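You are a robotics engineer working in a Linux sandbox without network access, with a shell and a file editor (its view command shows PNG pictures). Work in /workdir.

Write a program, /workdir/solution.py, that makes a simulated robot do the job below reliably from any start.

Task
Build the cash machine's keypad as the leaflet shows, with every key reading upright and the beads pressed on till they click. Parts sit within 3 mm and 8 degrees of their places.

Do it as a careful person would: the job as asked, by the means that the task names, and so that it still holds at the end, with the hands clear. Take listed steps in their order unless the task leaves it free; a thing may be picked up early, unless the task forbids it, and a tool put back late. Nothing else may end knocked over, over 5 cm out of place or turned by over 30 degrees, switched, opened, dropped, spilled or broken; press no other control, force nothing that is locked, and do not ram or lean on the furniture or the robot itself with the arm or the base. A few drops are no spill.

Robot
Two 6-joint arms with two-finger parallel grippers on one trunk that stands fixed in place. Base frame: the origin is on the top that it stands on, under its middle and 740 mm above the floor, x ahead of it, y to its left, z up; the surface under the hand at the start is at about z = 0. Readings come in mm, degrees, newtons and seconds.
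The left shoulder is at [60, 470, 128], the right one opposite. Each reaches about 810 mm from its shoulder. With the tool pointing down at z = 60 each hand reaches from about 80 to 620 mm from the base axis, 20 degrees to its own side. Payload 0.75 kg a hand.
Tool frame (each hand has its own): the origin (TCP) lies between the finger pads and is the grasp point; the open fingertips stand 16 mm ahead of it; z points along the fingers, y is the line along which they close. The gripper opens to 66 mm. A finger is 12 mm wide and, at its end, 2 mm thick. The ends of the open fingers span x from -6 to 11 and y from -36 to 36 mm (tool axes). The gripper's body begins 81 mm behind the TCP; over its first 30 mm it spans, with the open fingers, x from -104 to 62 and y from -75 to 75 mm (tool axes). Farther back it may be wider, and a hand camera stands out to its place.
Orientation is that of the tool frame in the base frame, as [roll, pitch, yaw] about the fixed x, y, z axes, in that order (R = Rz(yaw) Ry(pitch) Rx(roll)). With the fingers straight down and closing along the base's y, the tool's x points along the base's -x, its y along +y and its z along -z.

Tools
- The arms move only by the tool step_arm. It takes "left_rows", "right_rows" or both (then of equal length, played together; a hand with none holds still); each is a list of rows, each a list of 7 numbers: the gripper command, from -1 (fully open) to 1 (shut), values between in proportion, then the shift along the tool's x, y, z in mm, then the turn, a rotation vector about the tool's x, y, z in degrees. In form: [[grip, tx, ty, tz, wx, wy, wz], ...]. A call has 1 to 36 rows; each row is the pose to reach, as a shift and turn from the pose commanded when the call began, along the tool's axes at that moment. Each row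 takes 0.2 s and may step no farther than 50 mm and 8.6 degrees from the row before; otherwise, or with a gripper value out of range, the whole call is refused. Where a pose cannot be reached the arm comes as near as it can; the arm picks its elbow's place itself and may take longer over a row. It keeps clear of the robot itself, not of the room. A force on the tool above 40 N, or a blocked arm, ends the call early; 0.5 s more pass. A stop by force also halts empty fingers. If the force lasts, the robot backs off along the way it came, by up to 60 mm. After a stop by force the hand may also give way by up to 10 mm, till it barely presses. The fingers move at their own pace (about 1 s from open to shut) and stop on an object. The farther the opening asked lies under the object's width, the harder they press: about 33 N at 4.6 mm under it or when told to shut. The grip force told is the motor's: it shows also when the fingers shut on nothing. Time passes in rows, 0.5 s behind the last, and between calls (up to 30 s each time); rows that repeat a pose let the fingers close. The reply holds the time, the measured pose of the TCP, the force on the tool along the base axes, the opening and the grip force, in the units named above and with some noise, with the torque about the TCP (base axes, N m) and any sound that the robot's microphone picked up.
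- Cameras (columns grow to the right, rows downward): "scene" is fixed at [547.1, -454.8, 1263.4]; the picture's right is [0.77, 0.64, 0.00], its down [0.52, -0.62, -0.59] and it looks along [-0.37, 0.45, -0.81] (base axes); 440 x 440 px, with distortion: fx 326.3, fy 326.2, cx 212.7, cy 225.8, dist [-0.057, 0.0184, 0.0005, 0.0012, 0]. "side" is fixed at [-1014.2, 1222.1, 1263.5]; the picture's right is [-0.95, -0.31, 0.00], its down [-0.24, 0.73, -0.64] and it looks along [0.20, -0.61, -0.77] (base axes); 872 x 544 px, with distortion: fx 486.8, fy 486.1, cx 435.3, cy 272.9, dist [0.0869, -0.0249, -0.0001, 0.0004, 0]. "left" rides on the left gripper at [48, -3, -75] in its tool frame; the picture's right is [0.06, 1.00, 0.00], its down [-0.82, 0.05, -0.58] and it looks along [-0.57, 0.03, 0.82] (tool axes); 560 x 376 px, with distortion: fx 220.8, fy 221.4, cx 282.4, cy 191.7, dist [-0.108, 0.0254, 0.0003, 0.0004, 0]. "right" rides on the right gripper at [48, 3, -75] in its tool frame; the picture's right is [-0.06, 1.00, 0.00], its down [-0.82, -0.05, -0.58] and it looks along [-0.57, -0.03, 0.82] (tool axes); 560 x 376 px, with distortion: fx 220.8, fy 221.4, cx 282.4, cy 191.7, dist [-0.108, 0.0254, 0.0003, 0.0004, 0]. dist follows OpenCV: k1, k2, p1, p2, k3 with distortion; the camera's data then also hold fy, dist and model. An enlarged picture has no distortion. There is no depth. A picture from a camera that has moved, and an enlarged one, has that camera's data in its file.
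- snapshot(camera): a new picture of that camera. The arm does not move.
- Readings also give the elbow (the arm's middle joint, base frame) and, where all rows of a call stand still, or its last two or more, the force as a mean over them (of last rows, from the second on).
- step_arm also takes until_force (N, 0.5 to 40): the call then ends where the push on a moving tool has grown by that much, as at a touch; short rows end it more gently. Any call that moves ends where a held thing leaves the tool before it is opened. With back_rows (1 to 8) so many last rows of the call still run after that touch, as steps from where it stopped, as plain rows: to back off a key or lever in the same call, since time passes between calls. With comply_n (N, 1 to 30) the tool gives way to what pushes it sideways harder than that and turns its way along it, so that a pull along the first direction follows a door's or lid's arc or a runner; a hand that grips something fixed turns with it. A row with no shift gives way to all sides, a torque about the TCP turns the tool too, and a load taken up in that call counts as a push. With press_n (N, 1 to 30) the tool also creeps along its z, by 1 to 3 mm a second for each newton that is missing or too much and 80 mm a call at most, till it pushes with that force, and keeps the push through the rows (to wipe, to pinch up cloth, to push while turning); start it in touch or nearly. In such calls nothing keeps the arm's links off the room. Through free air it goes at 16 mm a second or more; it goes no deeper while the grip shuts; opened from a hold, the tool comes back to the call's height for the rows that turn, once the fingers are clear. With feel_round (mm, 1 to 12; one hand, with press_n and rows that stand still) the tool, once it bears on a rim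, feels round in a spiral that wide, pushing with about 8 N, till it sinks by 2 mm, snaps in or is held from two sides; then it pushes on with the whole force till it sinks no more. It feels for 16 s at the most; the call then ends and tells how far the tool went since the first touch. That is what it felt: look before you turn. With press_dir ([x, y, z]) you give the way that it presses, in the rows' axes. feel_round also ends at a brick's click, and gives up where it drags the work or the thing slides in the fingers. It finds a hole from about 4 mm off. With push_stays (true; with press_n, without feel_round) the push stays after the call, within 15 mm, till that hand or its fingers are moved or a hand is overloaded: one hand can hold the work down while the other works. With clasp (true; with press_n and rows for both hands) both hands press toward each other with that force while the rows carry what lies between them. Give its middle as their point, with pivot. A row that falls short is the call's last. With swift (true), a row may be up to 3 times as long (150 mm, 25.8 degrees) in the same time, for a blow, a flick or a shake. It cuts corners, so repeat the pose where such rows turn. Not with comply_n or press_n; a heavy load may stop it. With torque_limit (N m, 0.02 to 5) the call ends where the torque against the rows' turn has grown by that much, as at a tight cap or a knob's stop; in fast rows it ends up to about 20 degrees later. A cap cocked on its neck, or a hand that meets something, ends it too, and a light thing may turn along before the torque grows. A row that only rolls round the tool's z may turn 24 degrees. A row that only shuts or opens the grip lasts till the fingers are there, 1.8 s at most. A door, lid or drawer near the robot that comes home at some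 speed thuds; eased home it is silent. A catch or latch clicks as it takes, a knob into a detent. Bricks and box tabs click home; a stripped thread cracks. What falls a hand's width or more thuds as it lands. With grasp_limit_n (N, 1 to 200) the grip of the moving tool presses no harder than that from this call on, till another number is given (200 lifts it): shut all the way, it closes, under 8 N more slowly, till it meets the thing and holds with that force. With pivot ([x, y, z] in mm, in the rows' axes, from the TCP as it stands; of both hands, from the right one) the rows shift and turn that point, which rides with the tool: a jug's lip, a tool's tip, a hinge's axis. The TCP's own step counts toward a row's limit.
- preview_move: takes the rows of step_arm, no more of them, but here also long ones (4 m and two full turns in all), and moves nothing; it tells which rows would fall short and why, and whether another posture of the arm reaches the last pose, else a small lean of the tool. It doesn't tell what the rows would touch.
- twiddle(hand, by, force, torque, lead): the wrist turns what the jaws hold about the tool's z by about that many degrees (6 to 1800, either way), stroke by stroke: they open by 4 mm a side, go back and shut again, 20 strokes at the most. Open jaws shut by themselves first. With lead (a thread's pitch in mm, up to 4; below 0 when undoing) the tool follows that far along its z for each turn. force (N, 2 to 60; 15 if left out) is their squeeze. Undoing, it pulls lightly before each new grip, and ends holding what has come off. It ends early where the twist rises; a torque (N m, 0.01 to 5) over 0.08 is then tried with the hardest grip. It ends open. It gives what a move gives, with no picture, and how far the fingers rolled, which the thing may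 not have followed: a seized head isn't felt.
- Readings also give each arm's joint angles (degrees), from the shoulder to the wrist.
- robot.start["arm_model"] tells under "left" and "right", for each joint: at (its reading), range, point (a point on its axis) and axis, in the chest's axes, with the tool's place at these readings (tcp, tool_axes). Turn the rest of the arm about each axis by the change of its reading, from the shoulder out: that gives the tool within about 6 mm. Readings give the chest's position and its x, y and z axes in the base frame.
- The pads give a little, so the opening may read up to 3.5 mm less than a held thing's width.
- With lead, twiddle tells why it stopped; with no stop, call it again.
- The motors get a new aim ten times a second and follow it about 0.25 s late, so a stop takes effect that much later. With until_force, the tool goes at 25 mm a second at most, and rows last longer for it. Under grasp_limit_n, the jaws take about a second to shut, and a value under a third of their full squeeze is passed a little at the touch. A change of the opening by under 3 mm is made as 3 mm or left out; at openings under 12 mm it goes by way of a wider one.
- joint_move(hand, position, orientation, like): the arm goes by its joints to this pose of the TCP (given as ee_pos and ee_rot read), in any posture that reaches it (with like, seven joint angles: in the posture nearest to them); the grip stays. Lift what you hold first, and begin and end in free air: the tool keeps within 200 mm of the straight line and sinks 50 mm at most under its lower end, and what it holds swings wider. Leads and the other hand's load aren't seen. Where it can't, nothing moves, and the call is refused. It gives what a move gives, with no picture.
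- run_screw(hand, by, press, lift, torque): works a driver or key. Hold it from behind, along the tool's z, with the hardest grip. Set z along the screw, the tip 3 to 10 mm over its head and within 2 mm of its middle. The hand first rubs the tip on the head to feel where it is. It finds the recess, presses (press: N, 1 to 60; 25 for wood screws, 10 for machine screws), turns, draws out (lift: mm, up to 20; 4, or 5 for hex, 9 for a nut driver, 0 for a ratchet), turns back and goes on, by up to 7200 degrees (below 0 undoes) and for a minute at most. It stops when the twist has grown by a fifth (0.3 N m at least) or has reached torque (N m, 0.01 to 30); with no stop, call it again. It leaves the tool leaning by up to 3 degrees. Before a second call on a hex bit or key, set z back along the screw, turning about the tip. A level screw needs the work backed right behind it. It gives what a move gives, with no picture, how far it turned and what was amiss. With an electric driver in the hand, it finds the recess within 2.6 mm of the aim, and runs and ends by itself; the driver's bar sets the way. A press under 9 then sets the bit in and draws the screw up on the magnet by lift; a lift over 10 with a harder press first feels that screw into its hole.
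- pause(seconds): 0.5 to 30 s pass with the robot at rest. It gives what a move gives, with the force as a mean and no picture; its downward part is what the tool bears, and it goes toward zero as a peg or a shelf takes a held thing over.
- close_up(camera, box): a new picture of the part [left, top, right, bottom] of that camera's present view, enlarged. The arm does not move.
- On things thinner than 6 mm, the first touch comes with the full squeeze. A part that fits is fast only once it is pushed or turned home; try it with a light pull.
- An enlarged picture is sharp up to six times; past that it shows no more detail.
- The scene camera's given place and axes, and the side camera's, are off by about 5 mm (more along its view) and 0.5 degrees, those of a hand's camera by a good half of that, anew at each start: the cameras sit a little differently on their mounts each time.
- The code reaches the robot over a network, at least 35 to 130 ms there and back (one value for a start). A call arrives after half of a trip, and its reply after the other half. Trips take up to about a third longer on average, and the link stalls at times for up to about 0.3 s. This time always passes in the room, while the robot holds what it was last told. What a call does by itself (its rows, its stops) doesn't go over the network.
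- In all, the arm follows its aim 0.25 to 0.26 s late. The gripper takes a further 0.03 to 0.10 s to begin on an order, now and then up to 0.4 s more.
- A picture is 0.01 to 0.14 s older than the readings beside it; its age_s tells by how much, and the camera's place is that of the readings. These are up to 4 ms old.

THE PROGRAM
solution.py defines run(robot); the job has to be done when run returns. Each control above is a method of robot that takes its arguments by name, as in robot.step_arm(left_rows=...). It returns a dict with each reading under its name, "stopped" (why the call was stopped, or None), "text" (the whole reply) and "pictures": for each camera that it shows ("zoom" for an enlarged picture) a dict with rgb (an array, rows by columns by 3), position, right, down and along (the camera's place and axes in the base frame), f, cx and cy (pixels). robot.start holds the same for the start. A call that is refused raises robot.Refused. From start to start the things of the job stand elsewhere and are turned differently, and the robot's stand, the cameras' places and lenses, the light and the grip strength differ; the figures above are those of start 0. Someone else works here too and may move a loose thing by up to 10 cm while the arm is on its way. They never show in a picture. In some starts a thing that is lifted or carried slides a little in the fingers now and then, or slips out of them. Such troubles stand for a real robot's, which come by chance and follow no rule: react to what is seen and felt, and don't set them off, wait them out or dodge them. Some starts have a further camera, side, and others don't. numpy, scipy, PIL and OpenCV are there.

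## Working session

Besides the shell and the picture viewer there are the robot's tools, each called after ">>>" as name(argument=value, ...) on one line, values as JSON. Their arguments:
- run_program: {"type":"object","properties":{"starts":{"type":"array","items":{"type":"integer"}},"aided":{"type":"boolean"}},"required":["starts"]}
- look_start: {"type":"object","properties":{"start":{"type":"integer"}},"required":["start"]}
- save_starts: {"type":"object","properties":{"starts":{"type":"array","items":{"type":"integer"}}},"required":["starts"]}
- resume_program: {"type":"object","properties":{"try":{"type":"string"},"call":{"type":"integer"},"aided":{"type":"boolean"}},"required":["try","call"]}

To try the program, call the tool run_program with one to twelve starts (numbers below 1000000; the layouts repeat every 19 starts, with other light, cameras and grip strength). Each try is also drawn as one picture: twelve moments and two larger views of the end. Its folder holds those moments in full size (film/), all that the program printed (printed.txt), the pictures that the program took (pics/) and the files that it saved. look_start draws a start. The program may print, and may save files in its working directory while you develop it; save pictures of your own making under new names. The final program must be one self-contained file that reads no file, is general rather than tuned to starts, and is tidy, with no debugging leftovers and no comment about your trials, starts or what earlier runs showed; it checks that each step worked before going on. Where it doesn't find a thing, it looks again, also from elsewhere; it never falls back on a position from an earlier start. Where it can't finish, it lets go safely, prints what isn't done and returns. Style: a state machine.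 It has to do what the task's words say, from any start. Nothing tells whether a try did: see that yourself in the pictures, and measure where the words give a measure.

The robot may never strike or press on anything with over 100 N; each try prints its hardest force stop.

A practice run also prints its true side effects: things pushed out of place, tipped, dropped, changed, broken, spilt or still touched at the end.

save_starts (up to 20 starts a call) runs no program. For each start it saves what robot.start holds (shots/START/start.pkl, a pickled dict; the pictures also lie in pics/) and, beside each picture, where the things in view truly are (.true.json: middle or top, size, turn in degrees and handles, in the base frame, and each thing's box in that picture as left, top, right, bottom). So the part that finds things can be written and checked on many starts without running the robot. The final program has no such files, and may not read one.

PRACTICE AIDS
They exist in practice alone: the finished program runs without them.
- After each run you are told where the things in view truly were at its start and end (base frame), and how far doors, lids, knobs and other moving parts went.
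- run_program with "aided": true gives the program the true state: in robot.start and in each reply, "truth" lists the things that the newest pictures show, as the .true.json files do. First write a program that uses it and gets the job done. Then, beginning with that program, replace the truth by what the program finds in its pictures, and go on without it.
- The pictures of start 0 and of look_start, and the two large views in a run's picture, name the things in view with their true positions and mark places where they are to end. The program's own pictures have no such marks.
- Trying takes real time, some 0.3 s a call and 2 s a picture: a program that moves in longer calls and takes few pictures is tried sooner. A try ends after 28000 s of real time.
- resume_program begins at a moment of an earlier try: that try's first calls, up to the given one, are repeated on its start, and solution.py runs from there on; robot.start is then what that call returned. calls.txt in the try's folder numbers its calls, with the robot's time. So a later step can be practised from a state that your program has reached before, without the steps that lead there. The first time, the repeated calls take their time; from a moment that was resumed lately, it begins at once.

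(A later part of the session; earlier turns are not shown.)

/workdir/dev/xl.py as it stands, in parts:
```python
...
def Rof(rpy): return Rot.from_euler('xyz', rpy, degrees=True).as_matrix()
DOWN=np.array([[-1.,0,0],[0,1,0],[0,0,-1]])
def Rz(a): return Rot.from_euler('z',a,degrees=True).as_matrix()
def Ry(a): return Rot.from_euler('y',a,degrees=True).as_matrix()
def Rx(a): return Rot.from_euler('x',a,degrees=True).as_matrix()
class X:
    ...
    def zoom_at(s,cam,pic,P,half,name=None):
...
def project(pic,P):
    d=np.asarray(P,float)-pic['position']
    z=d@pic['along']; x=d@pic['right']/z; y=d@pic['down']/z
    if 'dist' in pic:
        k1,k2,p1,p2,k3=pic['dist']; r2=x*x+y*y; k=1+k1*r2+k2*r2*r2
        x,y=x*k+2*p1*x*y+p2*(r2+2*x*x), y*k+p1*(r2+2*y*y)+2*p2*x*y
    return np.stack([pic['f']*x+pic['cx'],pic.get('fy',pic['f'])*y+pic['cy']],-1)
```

View /workdir/v/a.png

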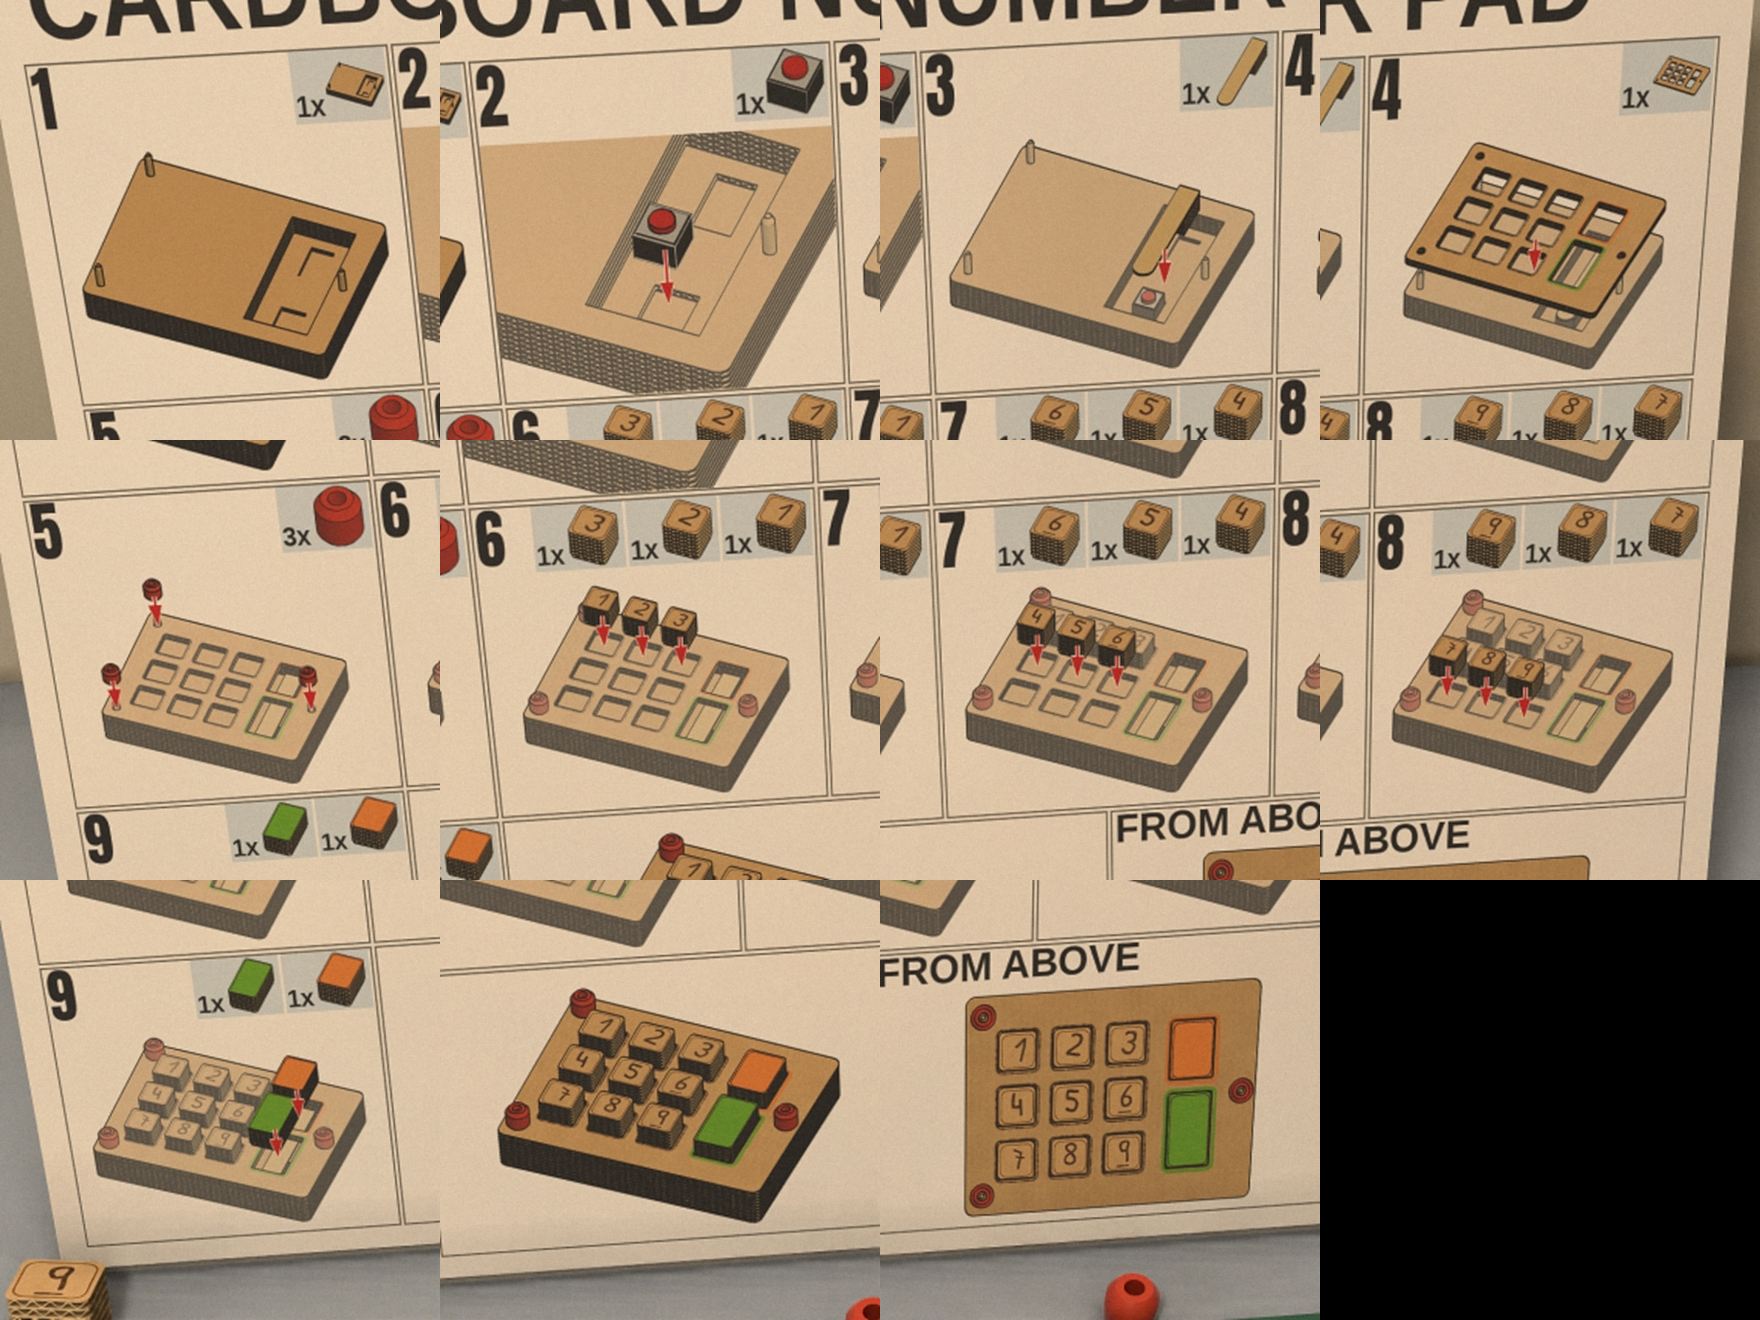

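View /workdir/v/b.png

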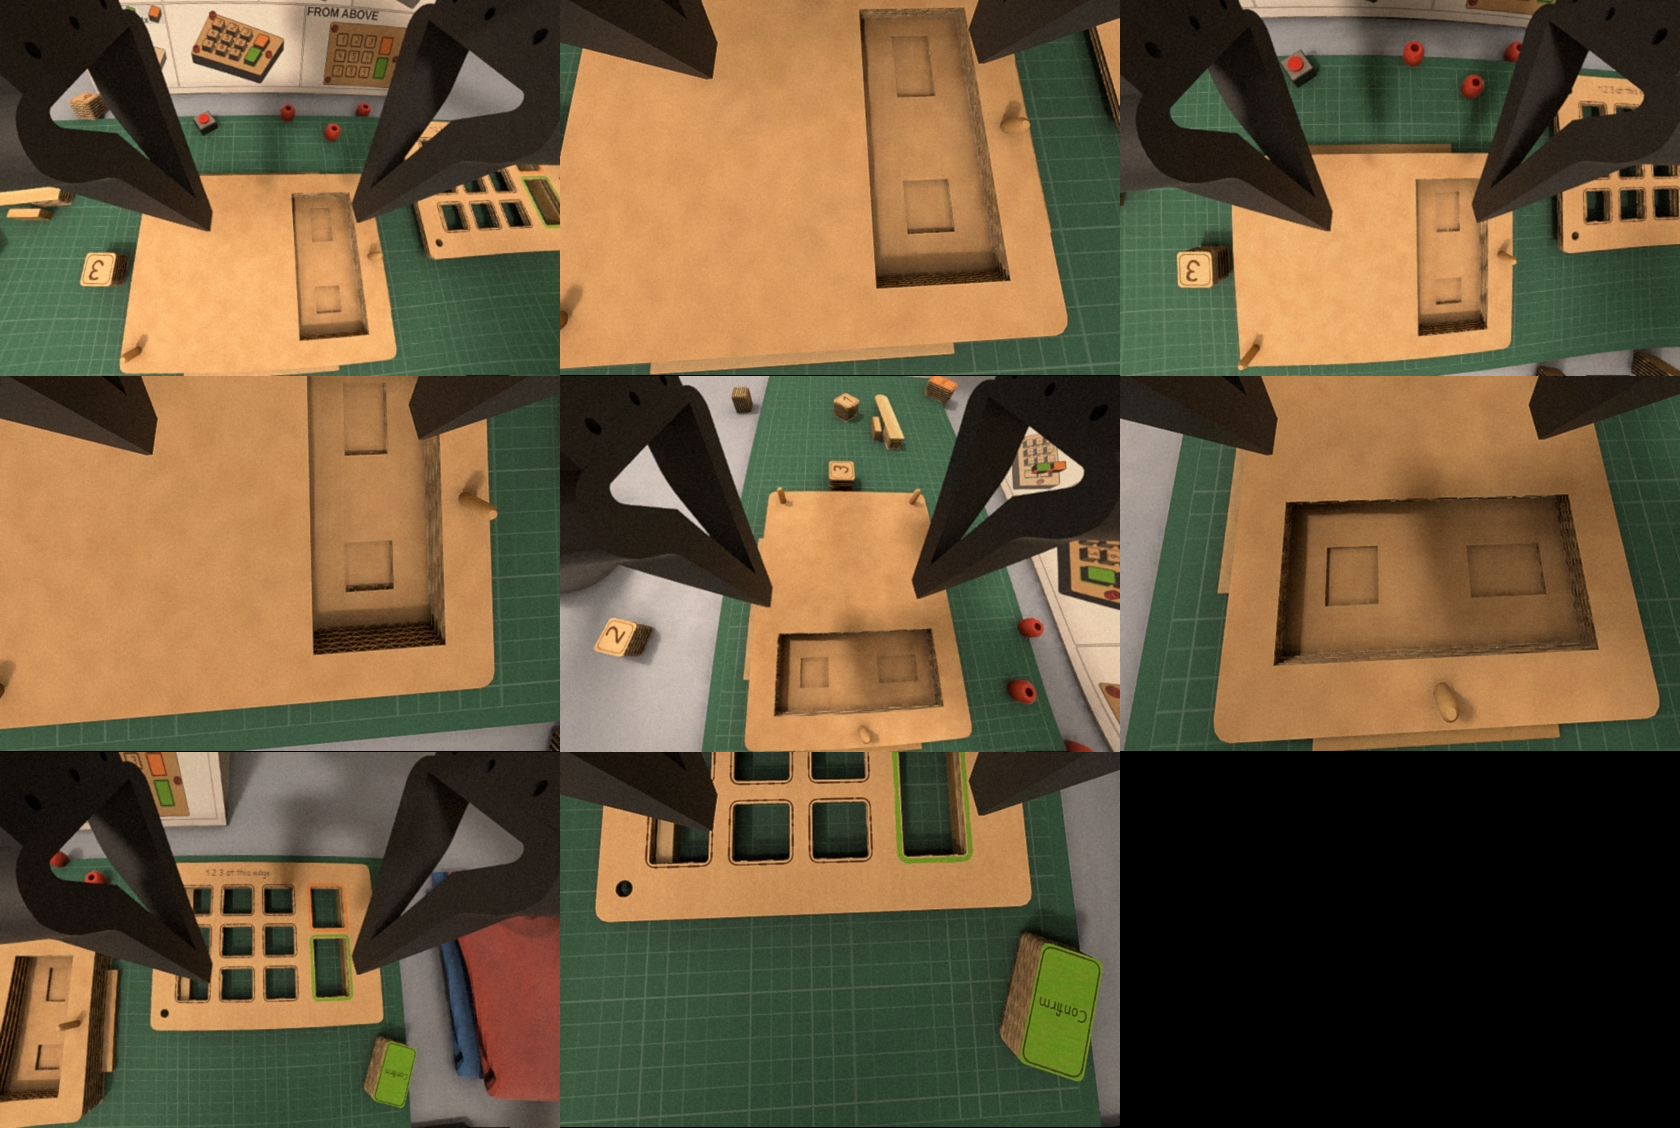

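```bash
cd /workdir
cat >> dev/xl.py <<'EOF'

T0=Ry(-90)@DOWN
SH={'left':np.array([60.,470,128]),'right':np.array([60.,-470,128])}
LU=np.hypot(60,300); AU=np.degrees(np.arctan2(60,300)); LF=300.; LT=199.7
def ik(h,p,R):
    w=np.asarray(p,float)-LT*R[:,2]-SH[h]
    psi=np.degrees(np.arctan2(w[1],w[0])); r=np.hypot(w[0],w[1]); d=np.linalg.norm(w)
    if d>LU+LF-1e-6: return None
    a=np.degrees(np.arccos((LU*LU+d*d-LF*LF)/(2*LU*d))); b=np.degrees(np.arccos((LF*LF+d*d-LU*LU)/(2*LF*d)))
    el=np.degrees(np.arctan2(w[2],r))
    q2=90-(el+a)-AU; q3=(b-el)+90-q2
    M=(Rz(psi)@Ry(q2+q3-90)).T@R@T0.T
    q4,q5,q6=Rot.from_matrix(M).as_euler('XYX',degrees=True)
    return np.array([psi,q2,q3,q4,q5,q6]),d
def fk(h,q):
    A=Rz(q[0]); e=SH[h]+A@Ry(q[1])@np.array([60.,0,300]); B=A@Ry(q[1]+q[2]-90)
    R=B@Rx(q[3])@Ry(q[4])@Rx(q[5])@T0
    return e+B[:,0]*LF+LT*R[:,2],R
def qof(r,h):
    j=np.array(r[h+'_joint angles'],float)[[0,1,3,4,5,6]]
    return j*np.array([-1,1,1,-1,1,-1]) if h=='left' else j
def gojoint(s,h,p,R,hold=2):
    q0=ik(h,*s.cmd[h])[0]; q1=ik(h,p,R)[0]
    n=1
    while True:
        P=[fk(h,q0+(q1-q0)*i/n) for i in range(n+1)]
        if all(np.linalg.norm(a[0]-b[0])<40 and Rot.from_matrix(a[1].T@b[1]).magnitude()<np.radians(8.2) for a,b in zip(P,P[1:])): break
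        n+=1
    P=P[1:]+[P[-1]]*hold
    while P:
        C,P=P[:20],P[20:]
        p0,R0=s.cmd[h]
        rows=[[float(v) for v in (s.g[h],*(R0.T@(a-p0)),*Rot.from_matrix(R0.T@b).as_rotvec(degrees=True))] for a,b in C]
        r=s.robot.step_arm(**{h+'_rows':rows}); s.cmd[h]=C[-1]; s.last=r
    print(h,'cmd',np.round(p,1),'got',r[h+'_ee_pos'],r[h+'_ee_rot'],'F',r[h+'_ft_force'],r['stopped'],[l for l in r['text'].split('\n') if 'reach' in l or 'sound' in l])
    return r
X.gj=gojoint
def save(r,name):
    pickle.dump(r,open(name+'.pkl','wb'))
EOF
python3 -c "
import sys; sys.path.insert(0,'dev')
from xl import *
for s in (0,1,2):
  d=pickle.load(open(f'shots/{s}/start.pkl','rb'))
  for h in ('left','right'):
    print(np.round(ik(h,d[h+'_ee_pos'],Rof(d[h+'_ee_rot']))[0],1),qof(d,h),np.round(fk(h,qof(d,h))[0]-d[h+'_ee_pos'],1))
"
cat > solution.py <<'EOF'
import sys; sys.path.insert(0,'/workdir/dev')
from xl import *
def run(robot):
    t0=time.time(); print('START',t0)
    x=X(robot)
    truth=robot.start['truth']
    home={'left':([250,400,220],DOWN),'right':([250,-400,220],DOWN)}
    for h in home: x.gj(h,*home[h])
    save(robot.snapshot(camera='scene'),'scene')
    k=0
    for h in home:
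        sg=1 if h=='left' else -1
        for (px,py,yaw,tilt) in [(400,380,0,15),(380,150,0,10),(250,330,0,15),(220,90,0,15)]:
            x.gj(h,[px,py*sg,230],Rz(yaw)@Ry(tilt)@DOWN) if ik(h,[px,py*sg,230],Rz(yaw)@Ry(tilt)@DOWN) else None
            save(robot.snapshot(camera=h),f'ov{k}'); k+=1
        for i,t in enumerate(truth):
            c=np.array(t['centre'])
            if (c[1]>30)!=(h=='left') : continue
            psi=np.degrees(np.arctan2(c[1]-SH[h][1],c[0]-60))
            far=np.hypot(*(c-SH[h])[:2])>520 or c[0]>440
            R=Rz(psi*0.7)@Ry(-25 if far else 0)@DOWN
            p=c+[0,0,10]-R[:,2]*55
            if ik(h,p,R) is None: continue
            x.gj(h,p+[0,0,40],R,hold=0) if ik(h,p+[0,0,40],R) else None
            x.gj(h,p,R)
            r=robot.snapshot(camera=h); save(r,f'n{i}')
            x.zoom_at(h,r['pictures'][h],c,70,f'z{i}')
            x.gj(h,p-R[:,2]*50,R,hold=0)
        x.gj(h,*home[h])
    json.dump(truth,open('truth.json','w'))
    print('END',time.time(),time.time()-t0)
EOF
```

```text
[-15.7 -11.4  93.1   0.1  99.1 -15.6] [-15.7 -11.3  93.    0.1  99.1 -15.5] [ 0.5 -0.3 -0.2]
[ 0.1 -3.8 99.3  0.1 85.4  0. ] [ 0.1 -3.7 99.2  0.1 85.4  0. ] [ 0.4 -0.2 -0.6]
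[-49.6   2.7  80.3   0.1  98.  -49.4] [-49.6   2.8  80.   -0.   98.  -49.4] [ 0.5 -0.7  0.3]
[53.  21.3 61.5 -0.1 98.2 52.7] [53.  21.4 61.4  0.  98.2 52.7] [-0.2  0.4 -0.3]
[-50.3   6.8  77.3  -0.   96.8 -50. ] [-50.3   7.   77.1  -0.   96.9 -50. ] [ 0.2 -0.5 -0.1]
[6.200e+01 3.110e+01 3.650e+01 1.000e-01 1.133e+02 6.180e+01] [6.200e+01 3.120e+01 3.640e+01 1.000e-01 1.133e+02 6.180e+01] [ 0.2  0.3 -0.2]
```

>>> run_program(starts=[2,5,10], aided=true)

```text
start 2: the program ran to its end; ended at 99 s after 101 calls; force stops 0; side effects: none; picture: runs/005_start2/film.png
truly, at the start (base frame, mm): push switch middle [429.0, 1.0, 16.0], turned 124.0 degrees; spring stick middle [342.0, 183.0, 16.0], turned -174.0 degrees; key frame middle [350.0, -315.0, 23.0], turned -90.0 degrees; number one key middle [287.0, 205.0, 19.0], turned 48.0 degrees; number two key middle [88.0, -91.0, 11.0], turned 79.0 degrees; number three key middle [275.0, 74.0, 19.0], turned 90.0 degrees; number four key middle [276.0, 356.0, 13.0], turned 159.0 degrees; number five key middle [144.0, -329.0, 13.0], turned -104.0 degrees; number six key middle [138.0, 233.0, 13.0], turned -87.0 degrees; number seven key middle [142.0, -220.0, 13.0], turned -106.0 degrees; number eight key middle [360.0, 377.0, 11.0], turned -18.0 degrees; number nine key middle [459.0, 148.0, 14.0], turned -98.0 degrees; cancel key middle [443.0, 273.0, 19.0], turned 52.0 degrees; confirm key middle [229.0, -424.0, 19.0], turned 71.0 degrees; red bead middle [454.0, -189.0, 8.0], turned -128.0 degrees; red bead middle [415.0, -141.0, 16.0], turned -44.0 degrees
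truly, at the end (base frame, mm): push switch middle [429.0, 1.0, 16.0], turned 124.0 degrees; spring stick middle [342.0, 183.0, 16.0], turned -174.0 degrees; key frame middle [350.0, -315.0, 23.0], turned -90.0 degrees; number one key middle [287.0, 205.0, 19.0], turned 48.0 degrees; number two key middle [88.0, -91.0, 11.0], turned 79.0 degrees; number three key middle [275.0, 74.0, 19.0], turned 90.0 degrees; number four key middle [276.0, 356.0, 13.0], turned 159.0 degrees; number five key middle [144.0, -329.0, 13.0], turned -104.0 degrees; number six key middle [138.0, 233.0, 13.0], turned -87.0 degrees; number seven key middle [142.0, -220.0, 13.0], turned -106.0 degrees; number eight key middle [360.0, 377.0, 11.0], turned -18.0 degrees; number nine key middle [459.0, 148.0, 14.0], turned -98.0 degrees; cancel key middle [443.0, 273.0, 19.0], turned 52.0 degrees; confirm key middle [229.0, -424.0, 19.0], turned 71.0 degrees; red bead middle [454.0, -189.0, 8.0], turned -128.0 degrees; red bead middle [415.0, -141.0, 16.0], turned -44.0 degrees

right cmd [ 350. -315.  128.] got [351.2, -312.3, 125.3] [179.5, 0.0, -160.2] F [9.1, 4.6, -1.1] None []
right cmd [ 350. -315.   88.] got [350.6, -312.6, 91.7] [179.3, 0.5, -160.1] F [1.5, 0.9, 4.9] None []
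right cmd [ 350. -315.  138.] got [348.2, -314.6, 131.2] [179.4, -0.8, -160.1] F [1.6, 1.6, -4.8] None []
right cmd [ 88. -91. 116.] got [145.2, -110.5, 120.7] [-179.9, -0.1, -126.3] F [-0.7, -4.5, -0.4] None ["right hand out of reach, approached as far as the arm can: row 9 (row 9: the arm would meet the robot's body; short by 23.0 mm and 2.0 degrees)"]
right cmd [ 88. -91.  76.] got [146.2, -107.3, 84.6] [179.8, 0.8, -126.3] F [0.4, 0.3, 3.6] None []
right cmd [ 88. -91. 126.] got [145.5, -110.1, 123.2] [-179.6, -0.6, -126.3] F [-0.3, 1.7, -5.7] None []
right cmd [ 144. -329.  118.] got [175.4, -348.9, 122.9] [179.5, 0.6, -145.0] F [3.8, 4.9, 1.5] None []
right cmd [ 144. -329.   78.] got [175.6, -350.3, 83.9] [179.5, 0.7, -145.0] F [-0.2, 2.3, 3.8] None []
right cmd [ 144. -329.  128.] got [173.5, -351.8, 127.8] [179.6, -0.1, -144.9] F [1.8, 1.6, -5.3] None []
right cmd [ 142. -220.  118.] got [184.2, -247.2, 122.7] [179.7, 0.2, -136.1] F [-2.7, -5.7, -1.0] None []
right cmd [ 142. -220.   78.] got [187.2, -241.5, 85.5] [179.5, 0.9, -136.1] F [0.1, 0.9, 4.6] None []
right cmd [ 142. -220.  128.] got [184.2, -244.0, 127.3] [-180.0, -0.2, -136.1] F [1.5, 1.0, -5.4] None []
right cmd [ 229. -424.  124.] got [250.4, -453.9, 126.7] [178.9, 0.3, -175.6] F [8.4, -0.4, 0.5] None []
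right cmd [ 229. -424.   84.] got [249.2, -453.6, 88.3] [179.0, 0.5, -175.8] F [0.0, -1.5, 4.9] None []
right cmd [ 229. -424.  134.] got [246.4, -453.8, 131.3] [179.0, -0.4, -175.7] F [0.8, 0.0, -5.1] None []
right cmd [ 432.9 -198.8  107.8] got [472.3, -254.3, 110.7] [179.4, 24.3, -161.7] F [-8.2, -4.5, 0.5] None []
right cmd [ 432.9 -198.8   67.8] got [476.2, -251.7, 75.3] [179.2, 25.2, -161.9] F [0.3, 0.6, 4.8] None []
right cmd [ 413.7 -207.6  113.2] got [458.8, -260.1, 111.5] [179.4, 24.6, -162.0] F [9.2, 5.0, -2.5] None []
right cmd [ 415. -141.  121.] got [464.5, -195.0, 126.4] [179.6, 0.0, -156.4] F [-10.5, -7.0, -2.5] None []
right cmd [ 415. -141.   81.] got [466.6, -192.9, 89.9] [179.4, 0.5, -156.5] F [0.9, 0.0, 4.2] None []
right cmd [ 415. -141.  131.] got [464.1, -194.8, 121.4] [179.7, -1.4, -156.4] F [2.9, 2.7, -5.3] None []
right cmd [ 250 -400  220] got [273.4, -433.3, 221.7] [179.1, -0.2, 173.6] F [7.2, 0.8, 3.1] None []
END 1798287951.65963 96.94318008422852

start 5: the program ran to its end; ended at 101 s after 101 calls; force stops 0; side effects: none; picture: runs/005_start5/film.png
truly, at the start (base frame, mm): push switch middle [384.0, -131.0, 16.0], turned -120.0 degrees; spring stick middle [450.0, 130.0, 15.0], turned -56.0 degrees; key frame middle [350.0, -315.0, 23.0], turned -90.0 degrees; number one key middle [400.0, 285.0, 19.0], turned -136.0 degrees; number two key middle [78.0, -99.0, 11.0], turned -121.0 degrees; number three key middle [283.0, 167.0, 19.0], turned -7.0 degrees; number four key middle [153.0, 127.0, 15.0], turned 25.0 degrees; number five key middle [151.0, -300.0, 14.0], turned 10.0 degrees; number six key middle [237.0, 343.0, 15.0], turned -162.0 degrees; number seven key middle [210.0, -275.0,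 19.0], turned -82.0 degrees; number eight key middle [156.0, 0.0, 15.0], turned -82.0 degrees; number nine key middle [300.0, 85.0, 19.0], turned 158.0 degrees; cancel key middle [243.0, 109.0, 19.0], turned -74.0 degrees; confirm key middle [188.0, -395.0, 19.0], turned 144.0 degrees; red bead middle [391.0, -184.0, 16.0], turned -122.0 degrees; red bead middle [457.0, -88.0, 8.0], turned -110.0 degrees
truly, at the end (base frame, mm): push switch middle [384.0, -131.0, 16.0], turned -120.0 degrees; spring stick middle [450.0, 130.0, 15.0], turned -56.0 degrees; key frame middle [350.0, -315.0, 23.0], turned -90.0 degrees; number one key middle [400.0, 285.0, 19.0], turned -136.0 degrees; number two key middle [78.0, -99.0, 11.0], turned -121.0 degrees; number three key middle [283.0, 167.0, 19.0], turned -7.0 degrees; number four key middle [153.0, 127.0, 15.0], turned 25.0 degrees; number five key middle [151.0, -300.0, 14.0], turned 10.0 degrees; number six key middle [237.0, 343.0, 15.0], turned -162.0 degrees; number seven key middle [210.0, -275.0, 19.0], turned -82.0 degrees; number eight key middle [156.0, 0.0, 15.0], turned -82.0 degrees; number nine key middle [300.0, 85.0, 19.0], turned 158.0 degrees; cancel key middle [243.0, 109.0, 19.0], turned -74.0 degrees; confirm key middle [188.0, -395.0, 19.0], turned 144.0 degrees; red bead middle [391.0, -184.0, 16.0], turned -122.0 degrees; red bead middle [457.0, -88.0, 8.0], turned -110.0 degrees
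 -6.8] None []
right cmd [ 78. -99. 116.] got [144.4, -120.5, 120.3] [-179.5, -0.2, -126.5] F [-2.0, -9.5, -1.5] None ["right hand out of reach, approached as far as the arm can: row 9 (row 9: the arm would meet the robot's body; short by 30.0 mm and 3.0 degrees)"]
right cmd [ 78. -99.  76.] got [145.8, -114.8, 84.4] [-179.8, 0.6, -126.4] F [0.7, 1.4, 5.4] None []
right cmd [ 78. -99. 126.] got [145.2, -119.5, 121.8] [-179.1, -0.9, -126.5] F [0.4, -0.6, -5.7] None []
right cmd [ 151. -300.  119.] got [190.4, -324.1, 124.4] [180.0, 0.5, -144.0] F [4.1, 5.2, 2.4] None []
right cmd [ 151. -300.   79.] got [190.7, -323.2, 86.3] [179.8, 1.1, -144.0] F [0.2, 0.9, 5.2] None []
right cmd [ 151. -300.  129.] got [188.5, -326.7, 128.4] [180.0, -0.1, -144.0] F [0.3, 0.6, -6.3] None []
right cmd [ 210. -275.  124.] got [248.9, -310.3, 127.9] [179.7, 0.0, -150.8] F [-4.9, -4.7, -3.0] None []
right cmd [ 210. -275.   84.] got [252.9, -307.7, 92.1] [179.6, 0.8, -150.9] F [1.1, 0.6, 4.4] None []
right cmd [ 210. -275.  134.] got [249.6, -310.3, 133.6] [179.9, -0.4, -150.9] F [1.1, 0.0, -6.4] None []
right cmd [156.   0. 120.] got [233.6, -29.5, 125.9] [-179.7, 0.3, -132.6] F [-4.7, -13.1, -2.7] None []
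right cmd [156.   0.  80.] got [234.6, -26.4, 90.7] [-179.8, 0.7, -132.5] F [1.1, 2.9, 5.5] None []
right cmd [156.   0. 130.] got [233.4, -30.4, 122.3] [-179.1, -1.2, -132.6] F [0.3, 1.3, -6.6] None []
right cmd [ 188. -395.  124.] got [216.1, -422.0, 129.6] [179.4, 0.1, -166.0] F [5.6, 1.8, 3.7] None []
right cmd [ 188. -395.   84.] got [216.0, -422.9, 89.9] [179.4, 0.7, -166.1] F [0.8, 0.3, 5.3] None []
right cmd [ 188. -395.  134.] got [212.8, -423.5, 133.1] [179.3, -0.4, -166.0] F [1.0, 0.7, -6.1] None []
right cmd [ 391. -184.  121.] got [441.1, -243.6, 126.1] [179.4, -0.2, -159.1] F [-11.0, -5.4, -3.2] None []
right cmd [ 391. -184.   81.] got [444.9, -241.3, 89.3] [179.4, 0.3, -159.2] F [2.7, 1.9, 4.8] None []
right cmd [ 391. -184.  131.] got [442.6, -242.7, 123.6] [179.6, -1.6, -159.1] F [1.6, 0.4, -6.4] None []
right cmd [437.  -99.9 107.8] got [500.8, -163.5, 118.0] [179.2, 25.1, -157.1] F [0.8, 1.4, 4.0] None []
right cmd [437.  -99.9  67.8] got [501.8, -161.9, 80.8] [179.5, 25.6, -156.9] F [0.0, 1.2, 6.5] None []
right cmd [ 418.9 -110.7  113.2] got [483.9, -171.5, 109.9] [179.8, 24.3, -157.1] F [11.7, 8.4, -1.8] None []
right cmd [ 250 -400  220] got [275.9, -436.2, 224.1] [179.3, 0.0, 172.6] F [7.2, 3.3, 3.5] None []
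END 1798287952.4491158 97.57966494560242

start 10: the program ran to its end; ended at 98 s after 101 calls; force stops 0; side effects: none; picture: runs/005_start10/film.png
truly, at the start (base frame, mm): push switch middle [513.0, 101.0, 10.0], turned -106.0 degrees; spring stick middle [442.0, 194.0, 16.0], turned -96.0 degrees; key frame middle [400.0, -215.0, 23.0], turned -90.0 degrees; number one key middle [367.0, 425.0, 19.0], turned 176.0 degrees; number two key middle [282.0, -128.0, 19.0], turned 68.0 degrees; number three key middle [273.0, 183.0, 19.0], turned 38.0 degrees; number four key middle [306.0, 293.0, 19.0], turned 24.0 degrees; number five key middle [202.0, -221.0, 14.0], turned -95.0 degrees; number six key middle [312.0, 379.0, 19.0], turned 99.0 degrees; number seven key middle [150.0, -1.0, 11.0], turned -28.0 degrees; number eight key middle [221.0, 319.0, 19.0], turned -53.0 degrees; number nine key middle [520.0, 28.0, 13.0], turned -8.0 degrees; cancel key middle [254.0, 405.0, 19.0], turned 147.0 degrees; confirm key middle [248.0, -317.0, 19.0], turned -128.0 degrees; red bead middle [433.0, -81.0, 16.0], turned 135.0 degrees; red bead middle [504.0, -134.0, 8.0], turned -3.0 degrees
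truly, at the end (base frame, mm): push switch middle [513.0, 101.0, 10.0], turned -106.0 degrees; spring stick middle [442.0, 194.0, 16.0], turned -96.0 degrees; key frame middle [400.0, -215.0, 23.0], turned -90.0 degrees; number one key middle [367.0, 425.0, 19.0], turned 176.0 degrees; number two key middle [282.0, -128.0, 19.0], turned 68.0 degrees; number three key middle [273.0, 183.0, 19.0], turned 38.0 degrees; number four key middle [306.0, 293.0, 19.0], turned 24.0 degrees; number five key middle [202.0, -221.0, 14.0], turned -95.0 degrees; number six key middle [312.0, 379.0, 19.0], turned 99.0 degrees; number seven key middle [150.0, -1.0, 11.0], turned -28.0 degrees; number eight key middle [221.0, 319.0, 19.0], turned -53.0 degrees; number nine key middle [520.0, 28.0, 13.0], turned -8.0 degrees; cancel key middle [254.0, 405.0, 19.0], turned 147.0 degrees; confirm key middle [248.0, -317.0, 19.0], turned -128.0 degrees; red bead middle [433.0, -81.0, 16.0], turned 135.0 degrees; red bead middle [504.0, -134.0, 8.0], turned -3.0 degrees
] got [283.4, -128.9, 116.6] [-179.0, -1.1, -140.0] F [7.5, 10.4, 1.2] None []
right cmd [ 282. -128.   84.] got [283.7, -128.5, 86.2] [-179.4, 0.1, -139.9] F [0.2, 0.9, 4.8] None []
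right cmd [ 282. -128.  134.] got [281.6, -131.3, 122.4] [-178.8, -1.4, -140.1] F [0.8, 0.1, -6.1] None []
right cmd [ 202. -221.  119.] got [204.0, -223.3, 116.6] [-179.0, -0.5, -138.1] F [4.1, 6.6, 1.0] None []
right cmd [ 202. -221.   79.] got [204.6, -221.7, 81.9] [-179.2, 0.6, -137.8] F [0.8, 0.1, 4.4] None []
right cmd [ 202. -221.  129.] got [202.5, -224.4, 121.3] [-178.7, -0.6, -137.8] F [0.9, -0.6, -5.5] None []
right cmd [150.  -1. 116.] got [165.8, -33.7, 120.3] [-178.8, -0.5, -126.3] F [-4.1, -12.1, -2.6] None ["right hand out of reach, approached as far as the arm can: row 6 (row 6: the arm would meet the robot's body; short by 33.0 mm and 2.0 degrees)"]
right cmd [150.  -1.  76.] got [167.1, -31.8, 84.3] [-179.0, -0.1, -126.4] F [-0.1, 2.5, 4.1] None []
right cmd [150.  -1. 126.] got [167.5, -32.7, 117.3] [-178.2, -1.8, -126.5] F [-0.3, 0.7, -5.9] None []
right cmd [500.5  15.3 112.8] got [520.0, -30.3, 115.8] [-179.0, 24.1, -148.9] F [-13.4, -13.9, -2.1] None []
right cmd [500.5  15.3  72.8] got [520.7, -26.9, 81.7] [-179.2, 24.9, -148.8] F [2.9, 3.0, 3.7] None []
right cmd [482.8   3.8 118.2] got [503.4, -34.5, 109.3] [-178.9, 23.8, -148.6] F [15.0, 15.5, -0.2] None []
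right cmd [ 248. -317.  124.] got [260.3, -347.1, 132.1] [-179.4, 0.3, -154.5] F [7.0, 3.9, 0.2] None []
right cmd [ 248. -317.   84.] got [257.4, -348.5, 94.4] [-179.5, 0.5, -154.4] F [1.0, 0.6, 5.5] None []
right cmd [ 248. -317.  134.] got [253.6, -351.1, 135.8] [-179.4, -0.6, -154.6] F [0.7, -0.9, -5.3] None []
right cmd [413.4 -93.4 115.8] got [424.3, -133.2, 121.2] [-179.2, 24.2, -149.5] F [-6.8, -7.7, -1.1] None []
right cmd [413.4 -93.4  75.8] got [427.1, -129.3, 86.5] [-179.5, 25.2, -149.5] F [1.5, 1.5, 5.1] None []
right cmd [ 395.5 -104.7  121.2] got [409.5, -141.1, 121.1] [-179.2, 24.4, -149.5] F [8.5, 8.1, -1.5] None []
right cmd [ 483.1 -144.2  107.8] got [493.7, -186.0, 113.5] [-179.1, 24.7, -155.5] F [-7.0, -4.2, -0.8] None []
right cmd [ 483.1 -144.2   67.8] got [496.1, -183.2, 79.7] [-179.6, 25.2, -155.6] F [1.3, 1.3, 3.7] None []
right cmd [ 464.1 -153.4  113.2] got [479.3, -192.5, 112.1] [-179.3, 24.4, -155.8] F [10.3, 7.2, -1.6] None []
right cmd [ 250 -400  220] got [256.4, -429.8, 226.6] [-179.9, 0.3, 178.1] F [6.4, 1.8, 2.2] None []
END 1798287952.230325 98.37691283226013
```

```bash
cd /workdir; cat > dev/mont.py <<'EOF'
import sys,pickle,glob,re
from PIL import Image, ImageDraw
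import numpy as np
def load(f):
    if f.endswith('.pkl'):
        r=pickle.load(open(f,'rb')); r=r.get('pictures',{'a':r}); return Image.fromarray(list(r.values())[0]['rgb'])
    return Image.open(f).convert('RGB')
def mont(fs,out,cols=4,w=420,label=True,rot=False):
    ims=[load(f) if isinstance(f,str) else Image.fromarray(f) for f in fs]
    h=max(int(w*i.height/i.width) for i in ims)
    W=Image.new('RGB',(w*cols,h*((len(ims)+cols-1)//cols)))
    for k,(f,i) in enumerate(zip(fs,ims)):
        i=i.resize((w,int(w*i.height/i.width)),Image.LANCZOS)
        if rot: i=i.rotate(180)
        if label: ImageDraw.Draw(i).text((2,2),f.split('/')[-1] if isinstance(f,str) else str(k),fill=(255,255,0))
        W.paste(i,(w*(k%cols),h*(k//cols)))
    W.save(out)
if __name__=='__main__':
    mont(sys.argv[4:],sys.argv[1],int(sys.argv[2]),int(sys.argv[3]))
EOF
python3 dev/mont.py v/a.png 4 420 $(ls -v runs/005_start2/z*.pkl)
```

```text
(no output)
```

View /workdir/v/a.png

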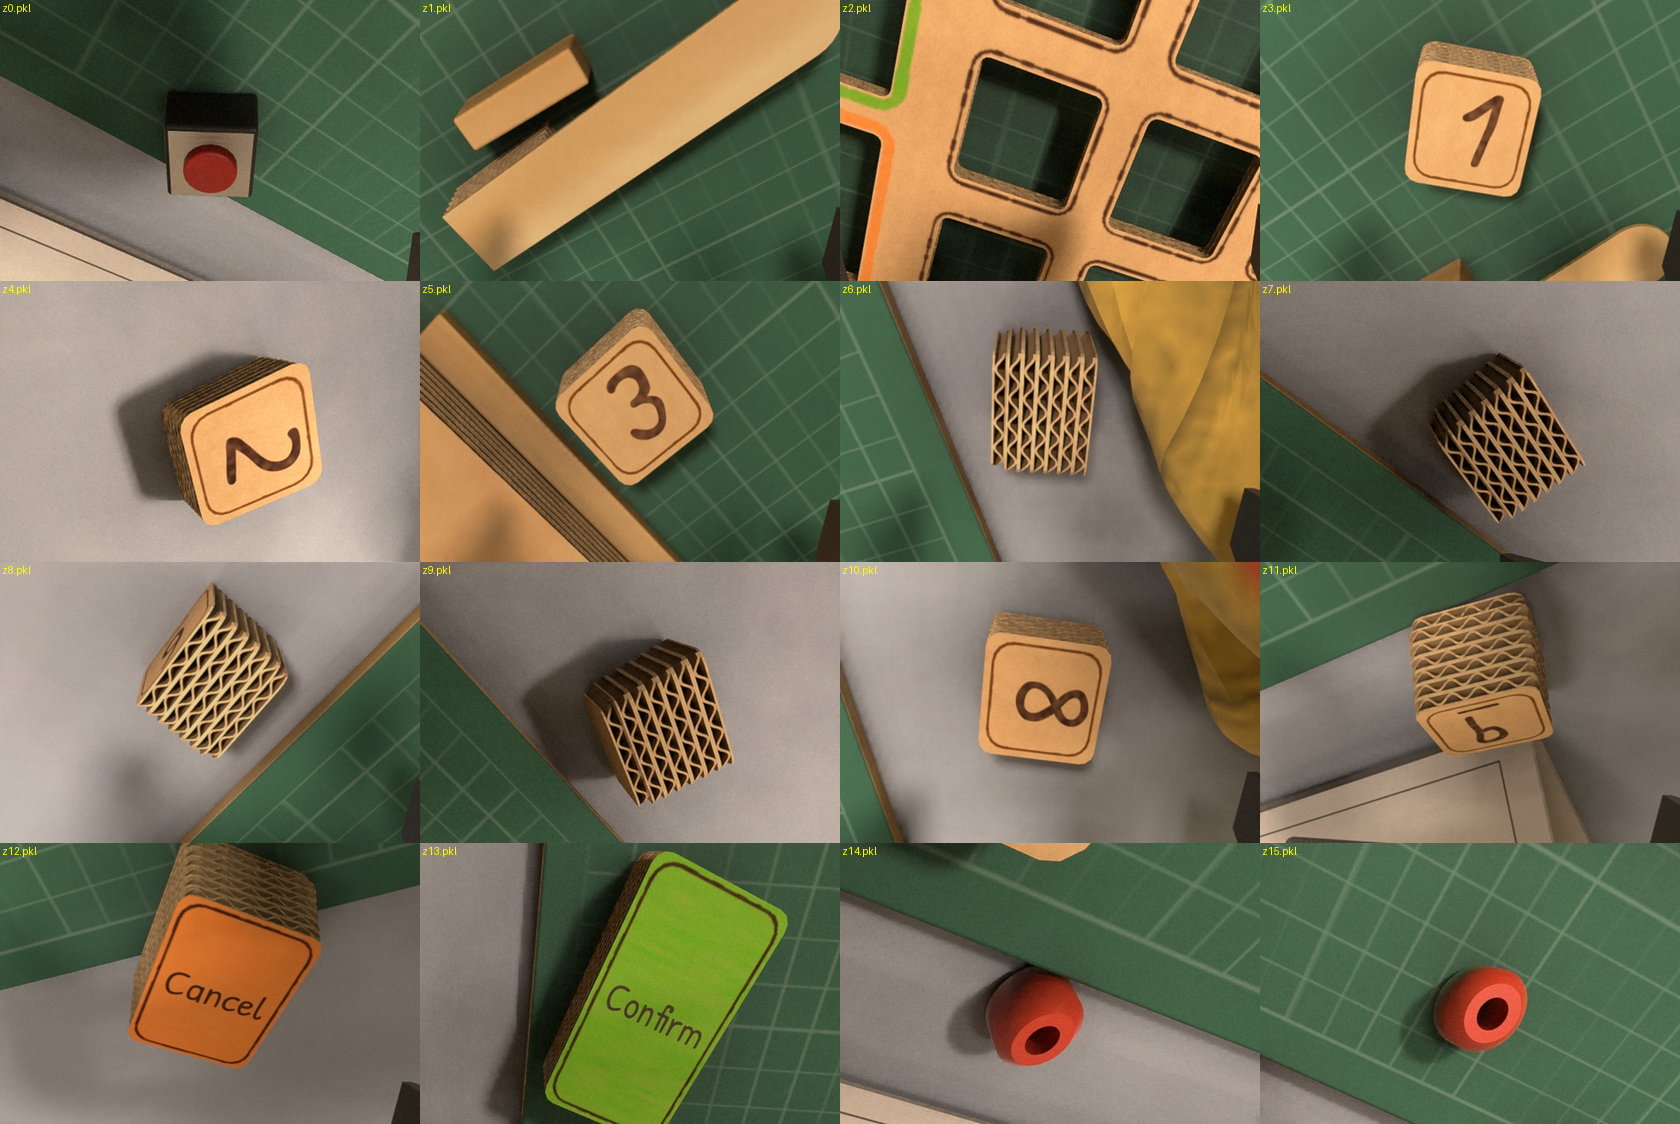

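```bash
cd /workdir; python3 dev/mont.py v/a.png 3 560 runs/005_start10/ov{0,1,2,3,4,5,6,7}.pkl runs/005_start5/ov0.pkl runs/005_start5/ov1.pkl runs/005_start5/n1.pkl runs/005_start10/n0.pkl
```

```text
(no output)
```

View /workdir/v/a.png

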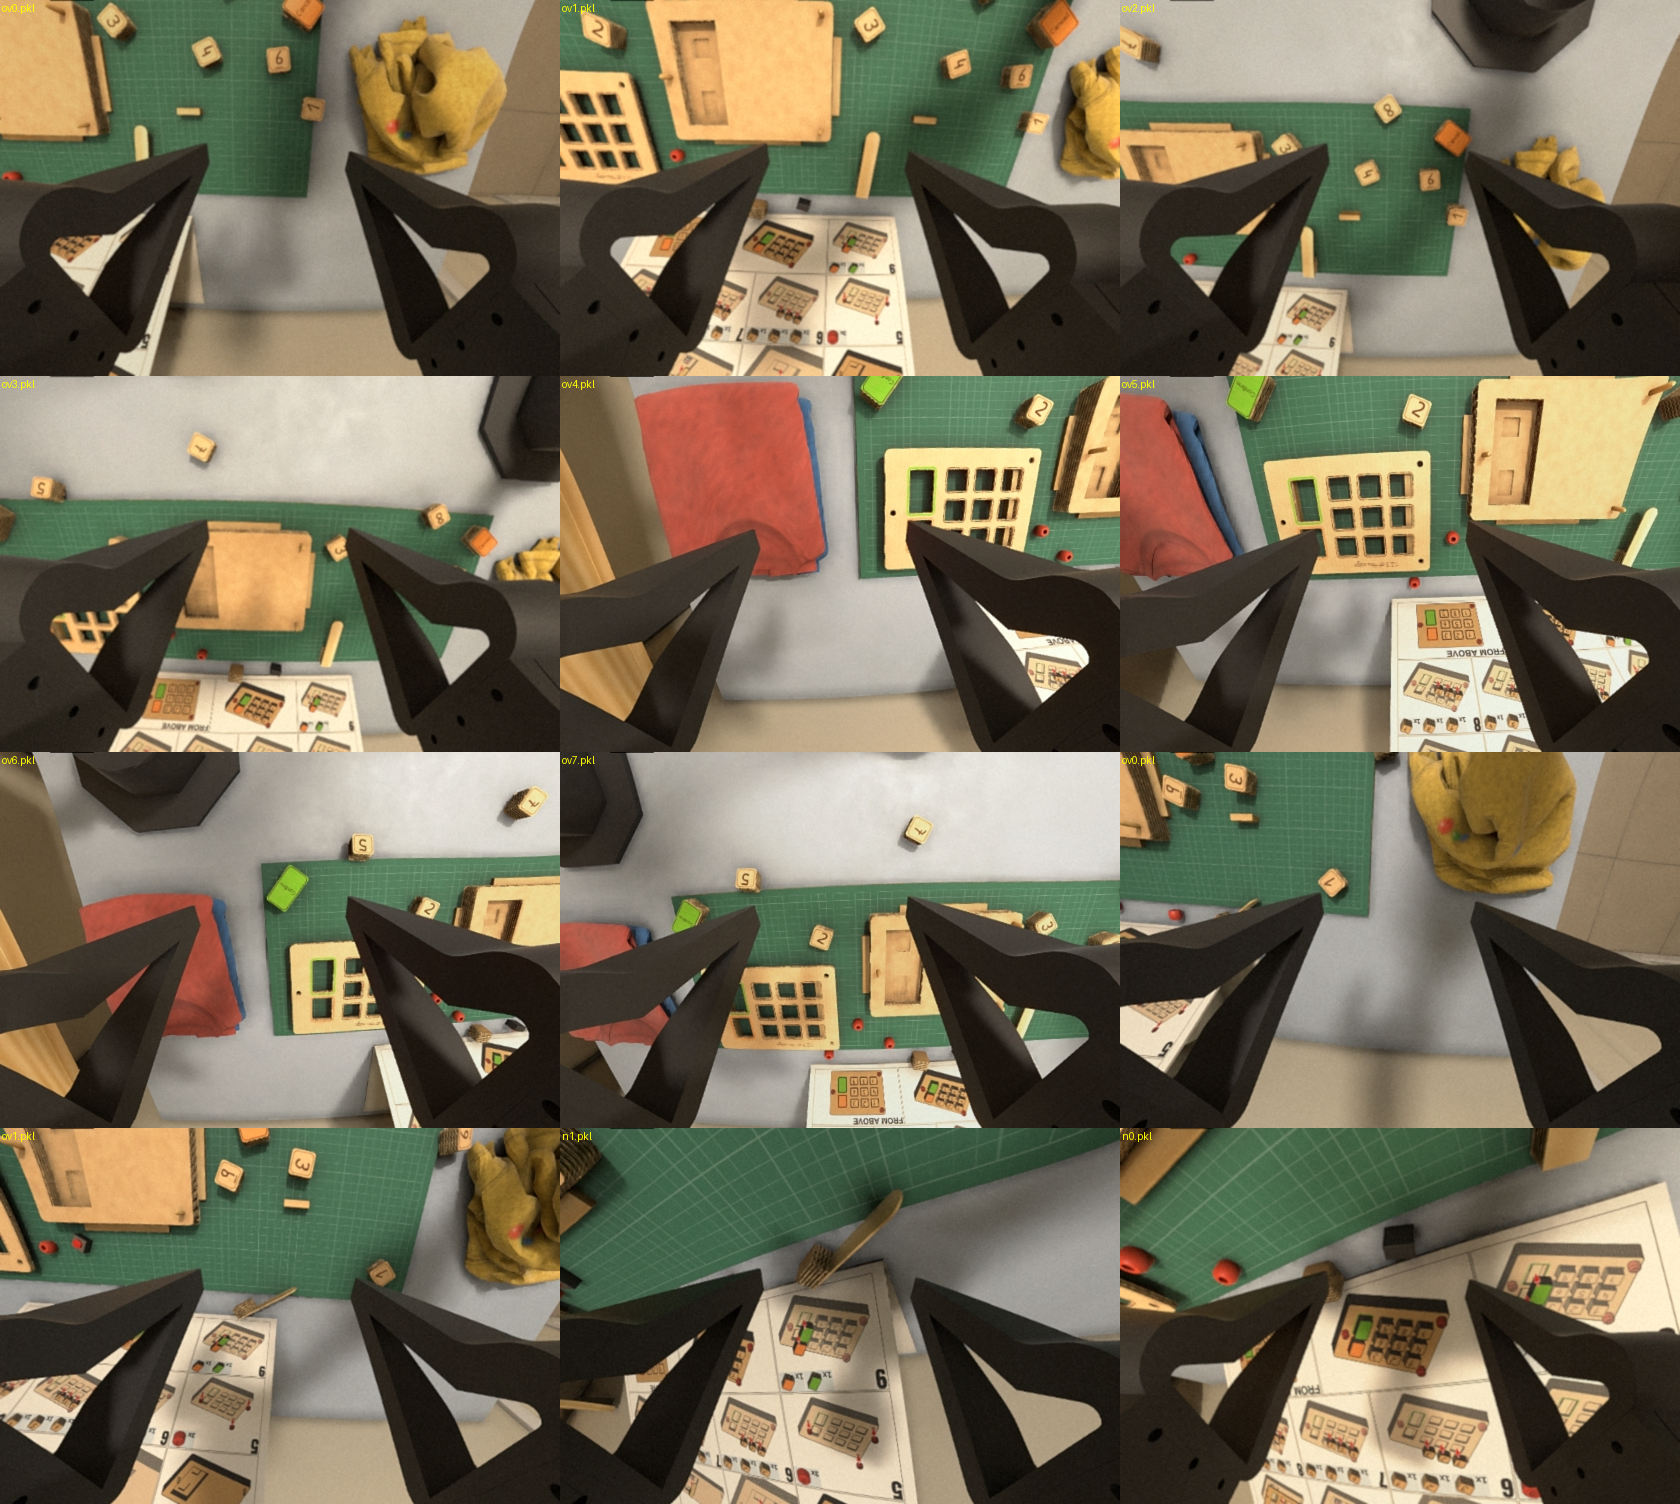

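```bash
cd /workdir; cat >> dev/xl.py <<'EOF'
import cv2
def lp(f):
    r=pickle.load(open(f,'rb')); return r,list(r['pictures'].values())[0]
def ortho(pic,x0,x1,y0,y1,z,res):
    xs=np.arange(x1,x0,-res); ys=np.arange(y1,y0,-res)
    Xg,Yg=np.meshgrid(xs,ys,indexing='ij')
    P=np.stack([Xg,Yg,np.full_like(Xg,z)],-1)
    uv=project(pic,P).astype(np.float32)
    d=(P-pic['position']); zz=d@pic['along']; bad=(zz<0.5*np.linalg.norm(d,axis=-1))
    uv[bad]=-10
    return cv2.remap(pic['rgb'],uv[...,0],uv[...,1],cv2.INTER_CUBIC)
EOF
python3 -c "
import sys; sys.path.insert(0,'dev')
from xl import *
r,p=lp('runs/005_start2/n3.pkl')
a=ortho(p,200,400,80,330,8,0.3)
r,p=lp('runs/005_start2/scene.pkl')
r,p=lp('runs/005_start2/ov1.pkl')
b=ortho(p,130,530,-130,370,8,0.6)
Image.fromarray(np.hstack([a,b])).save('v/a.png')
"
```

```text
(no output)
```

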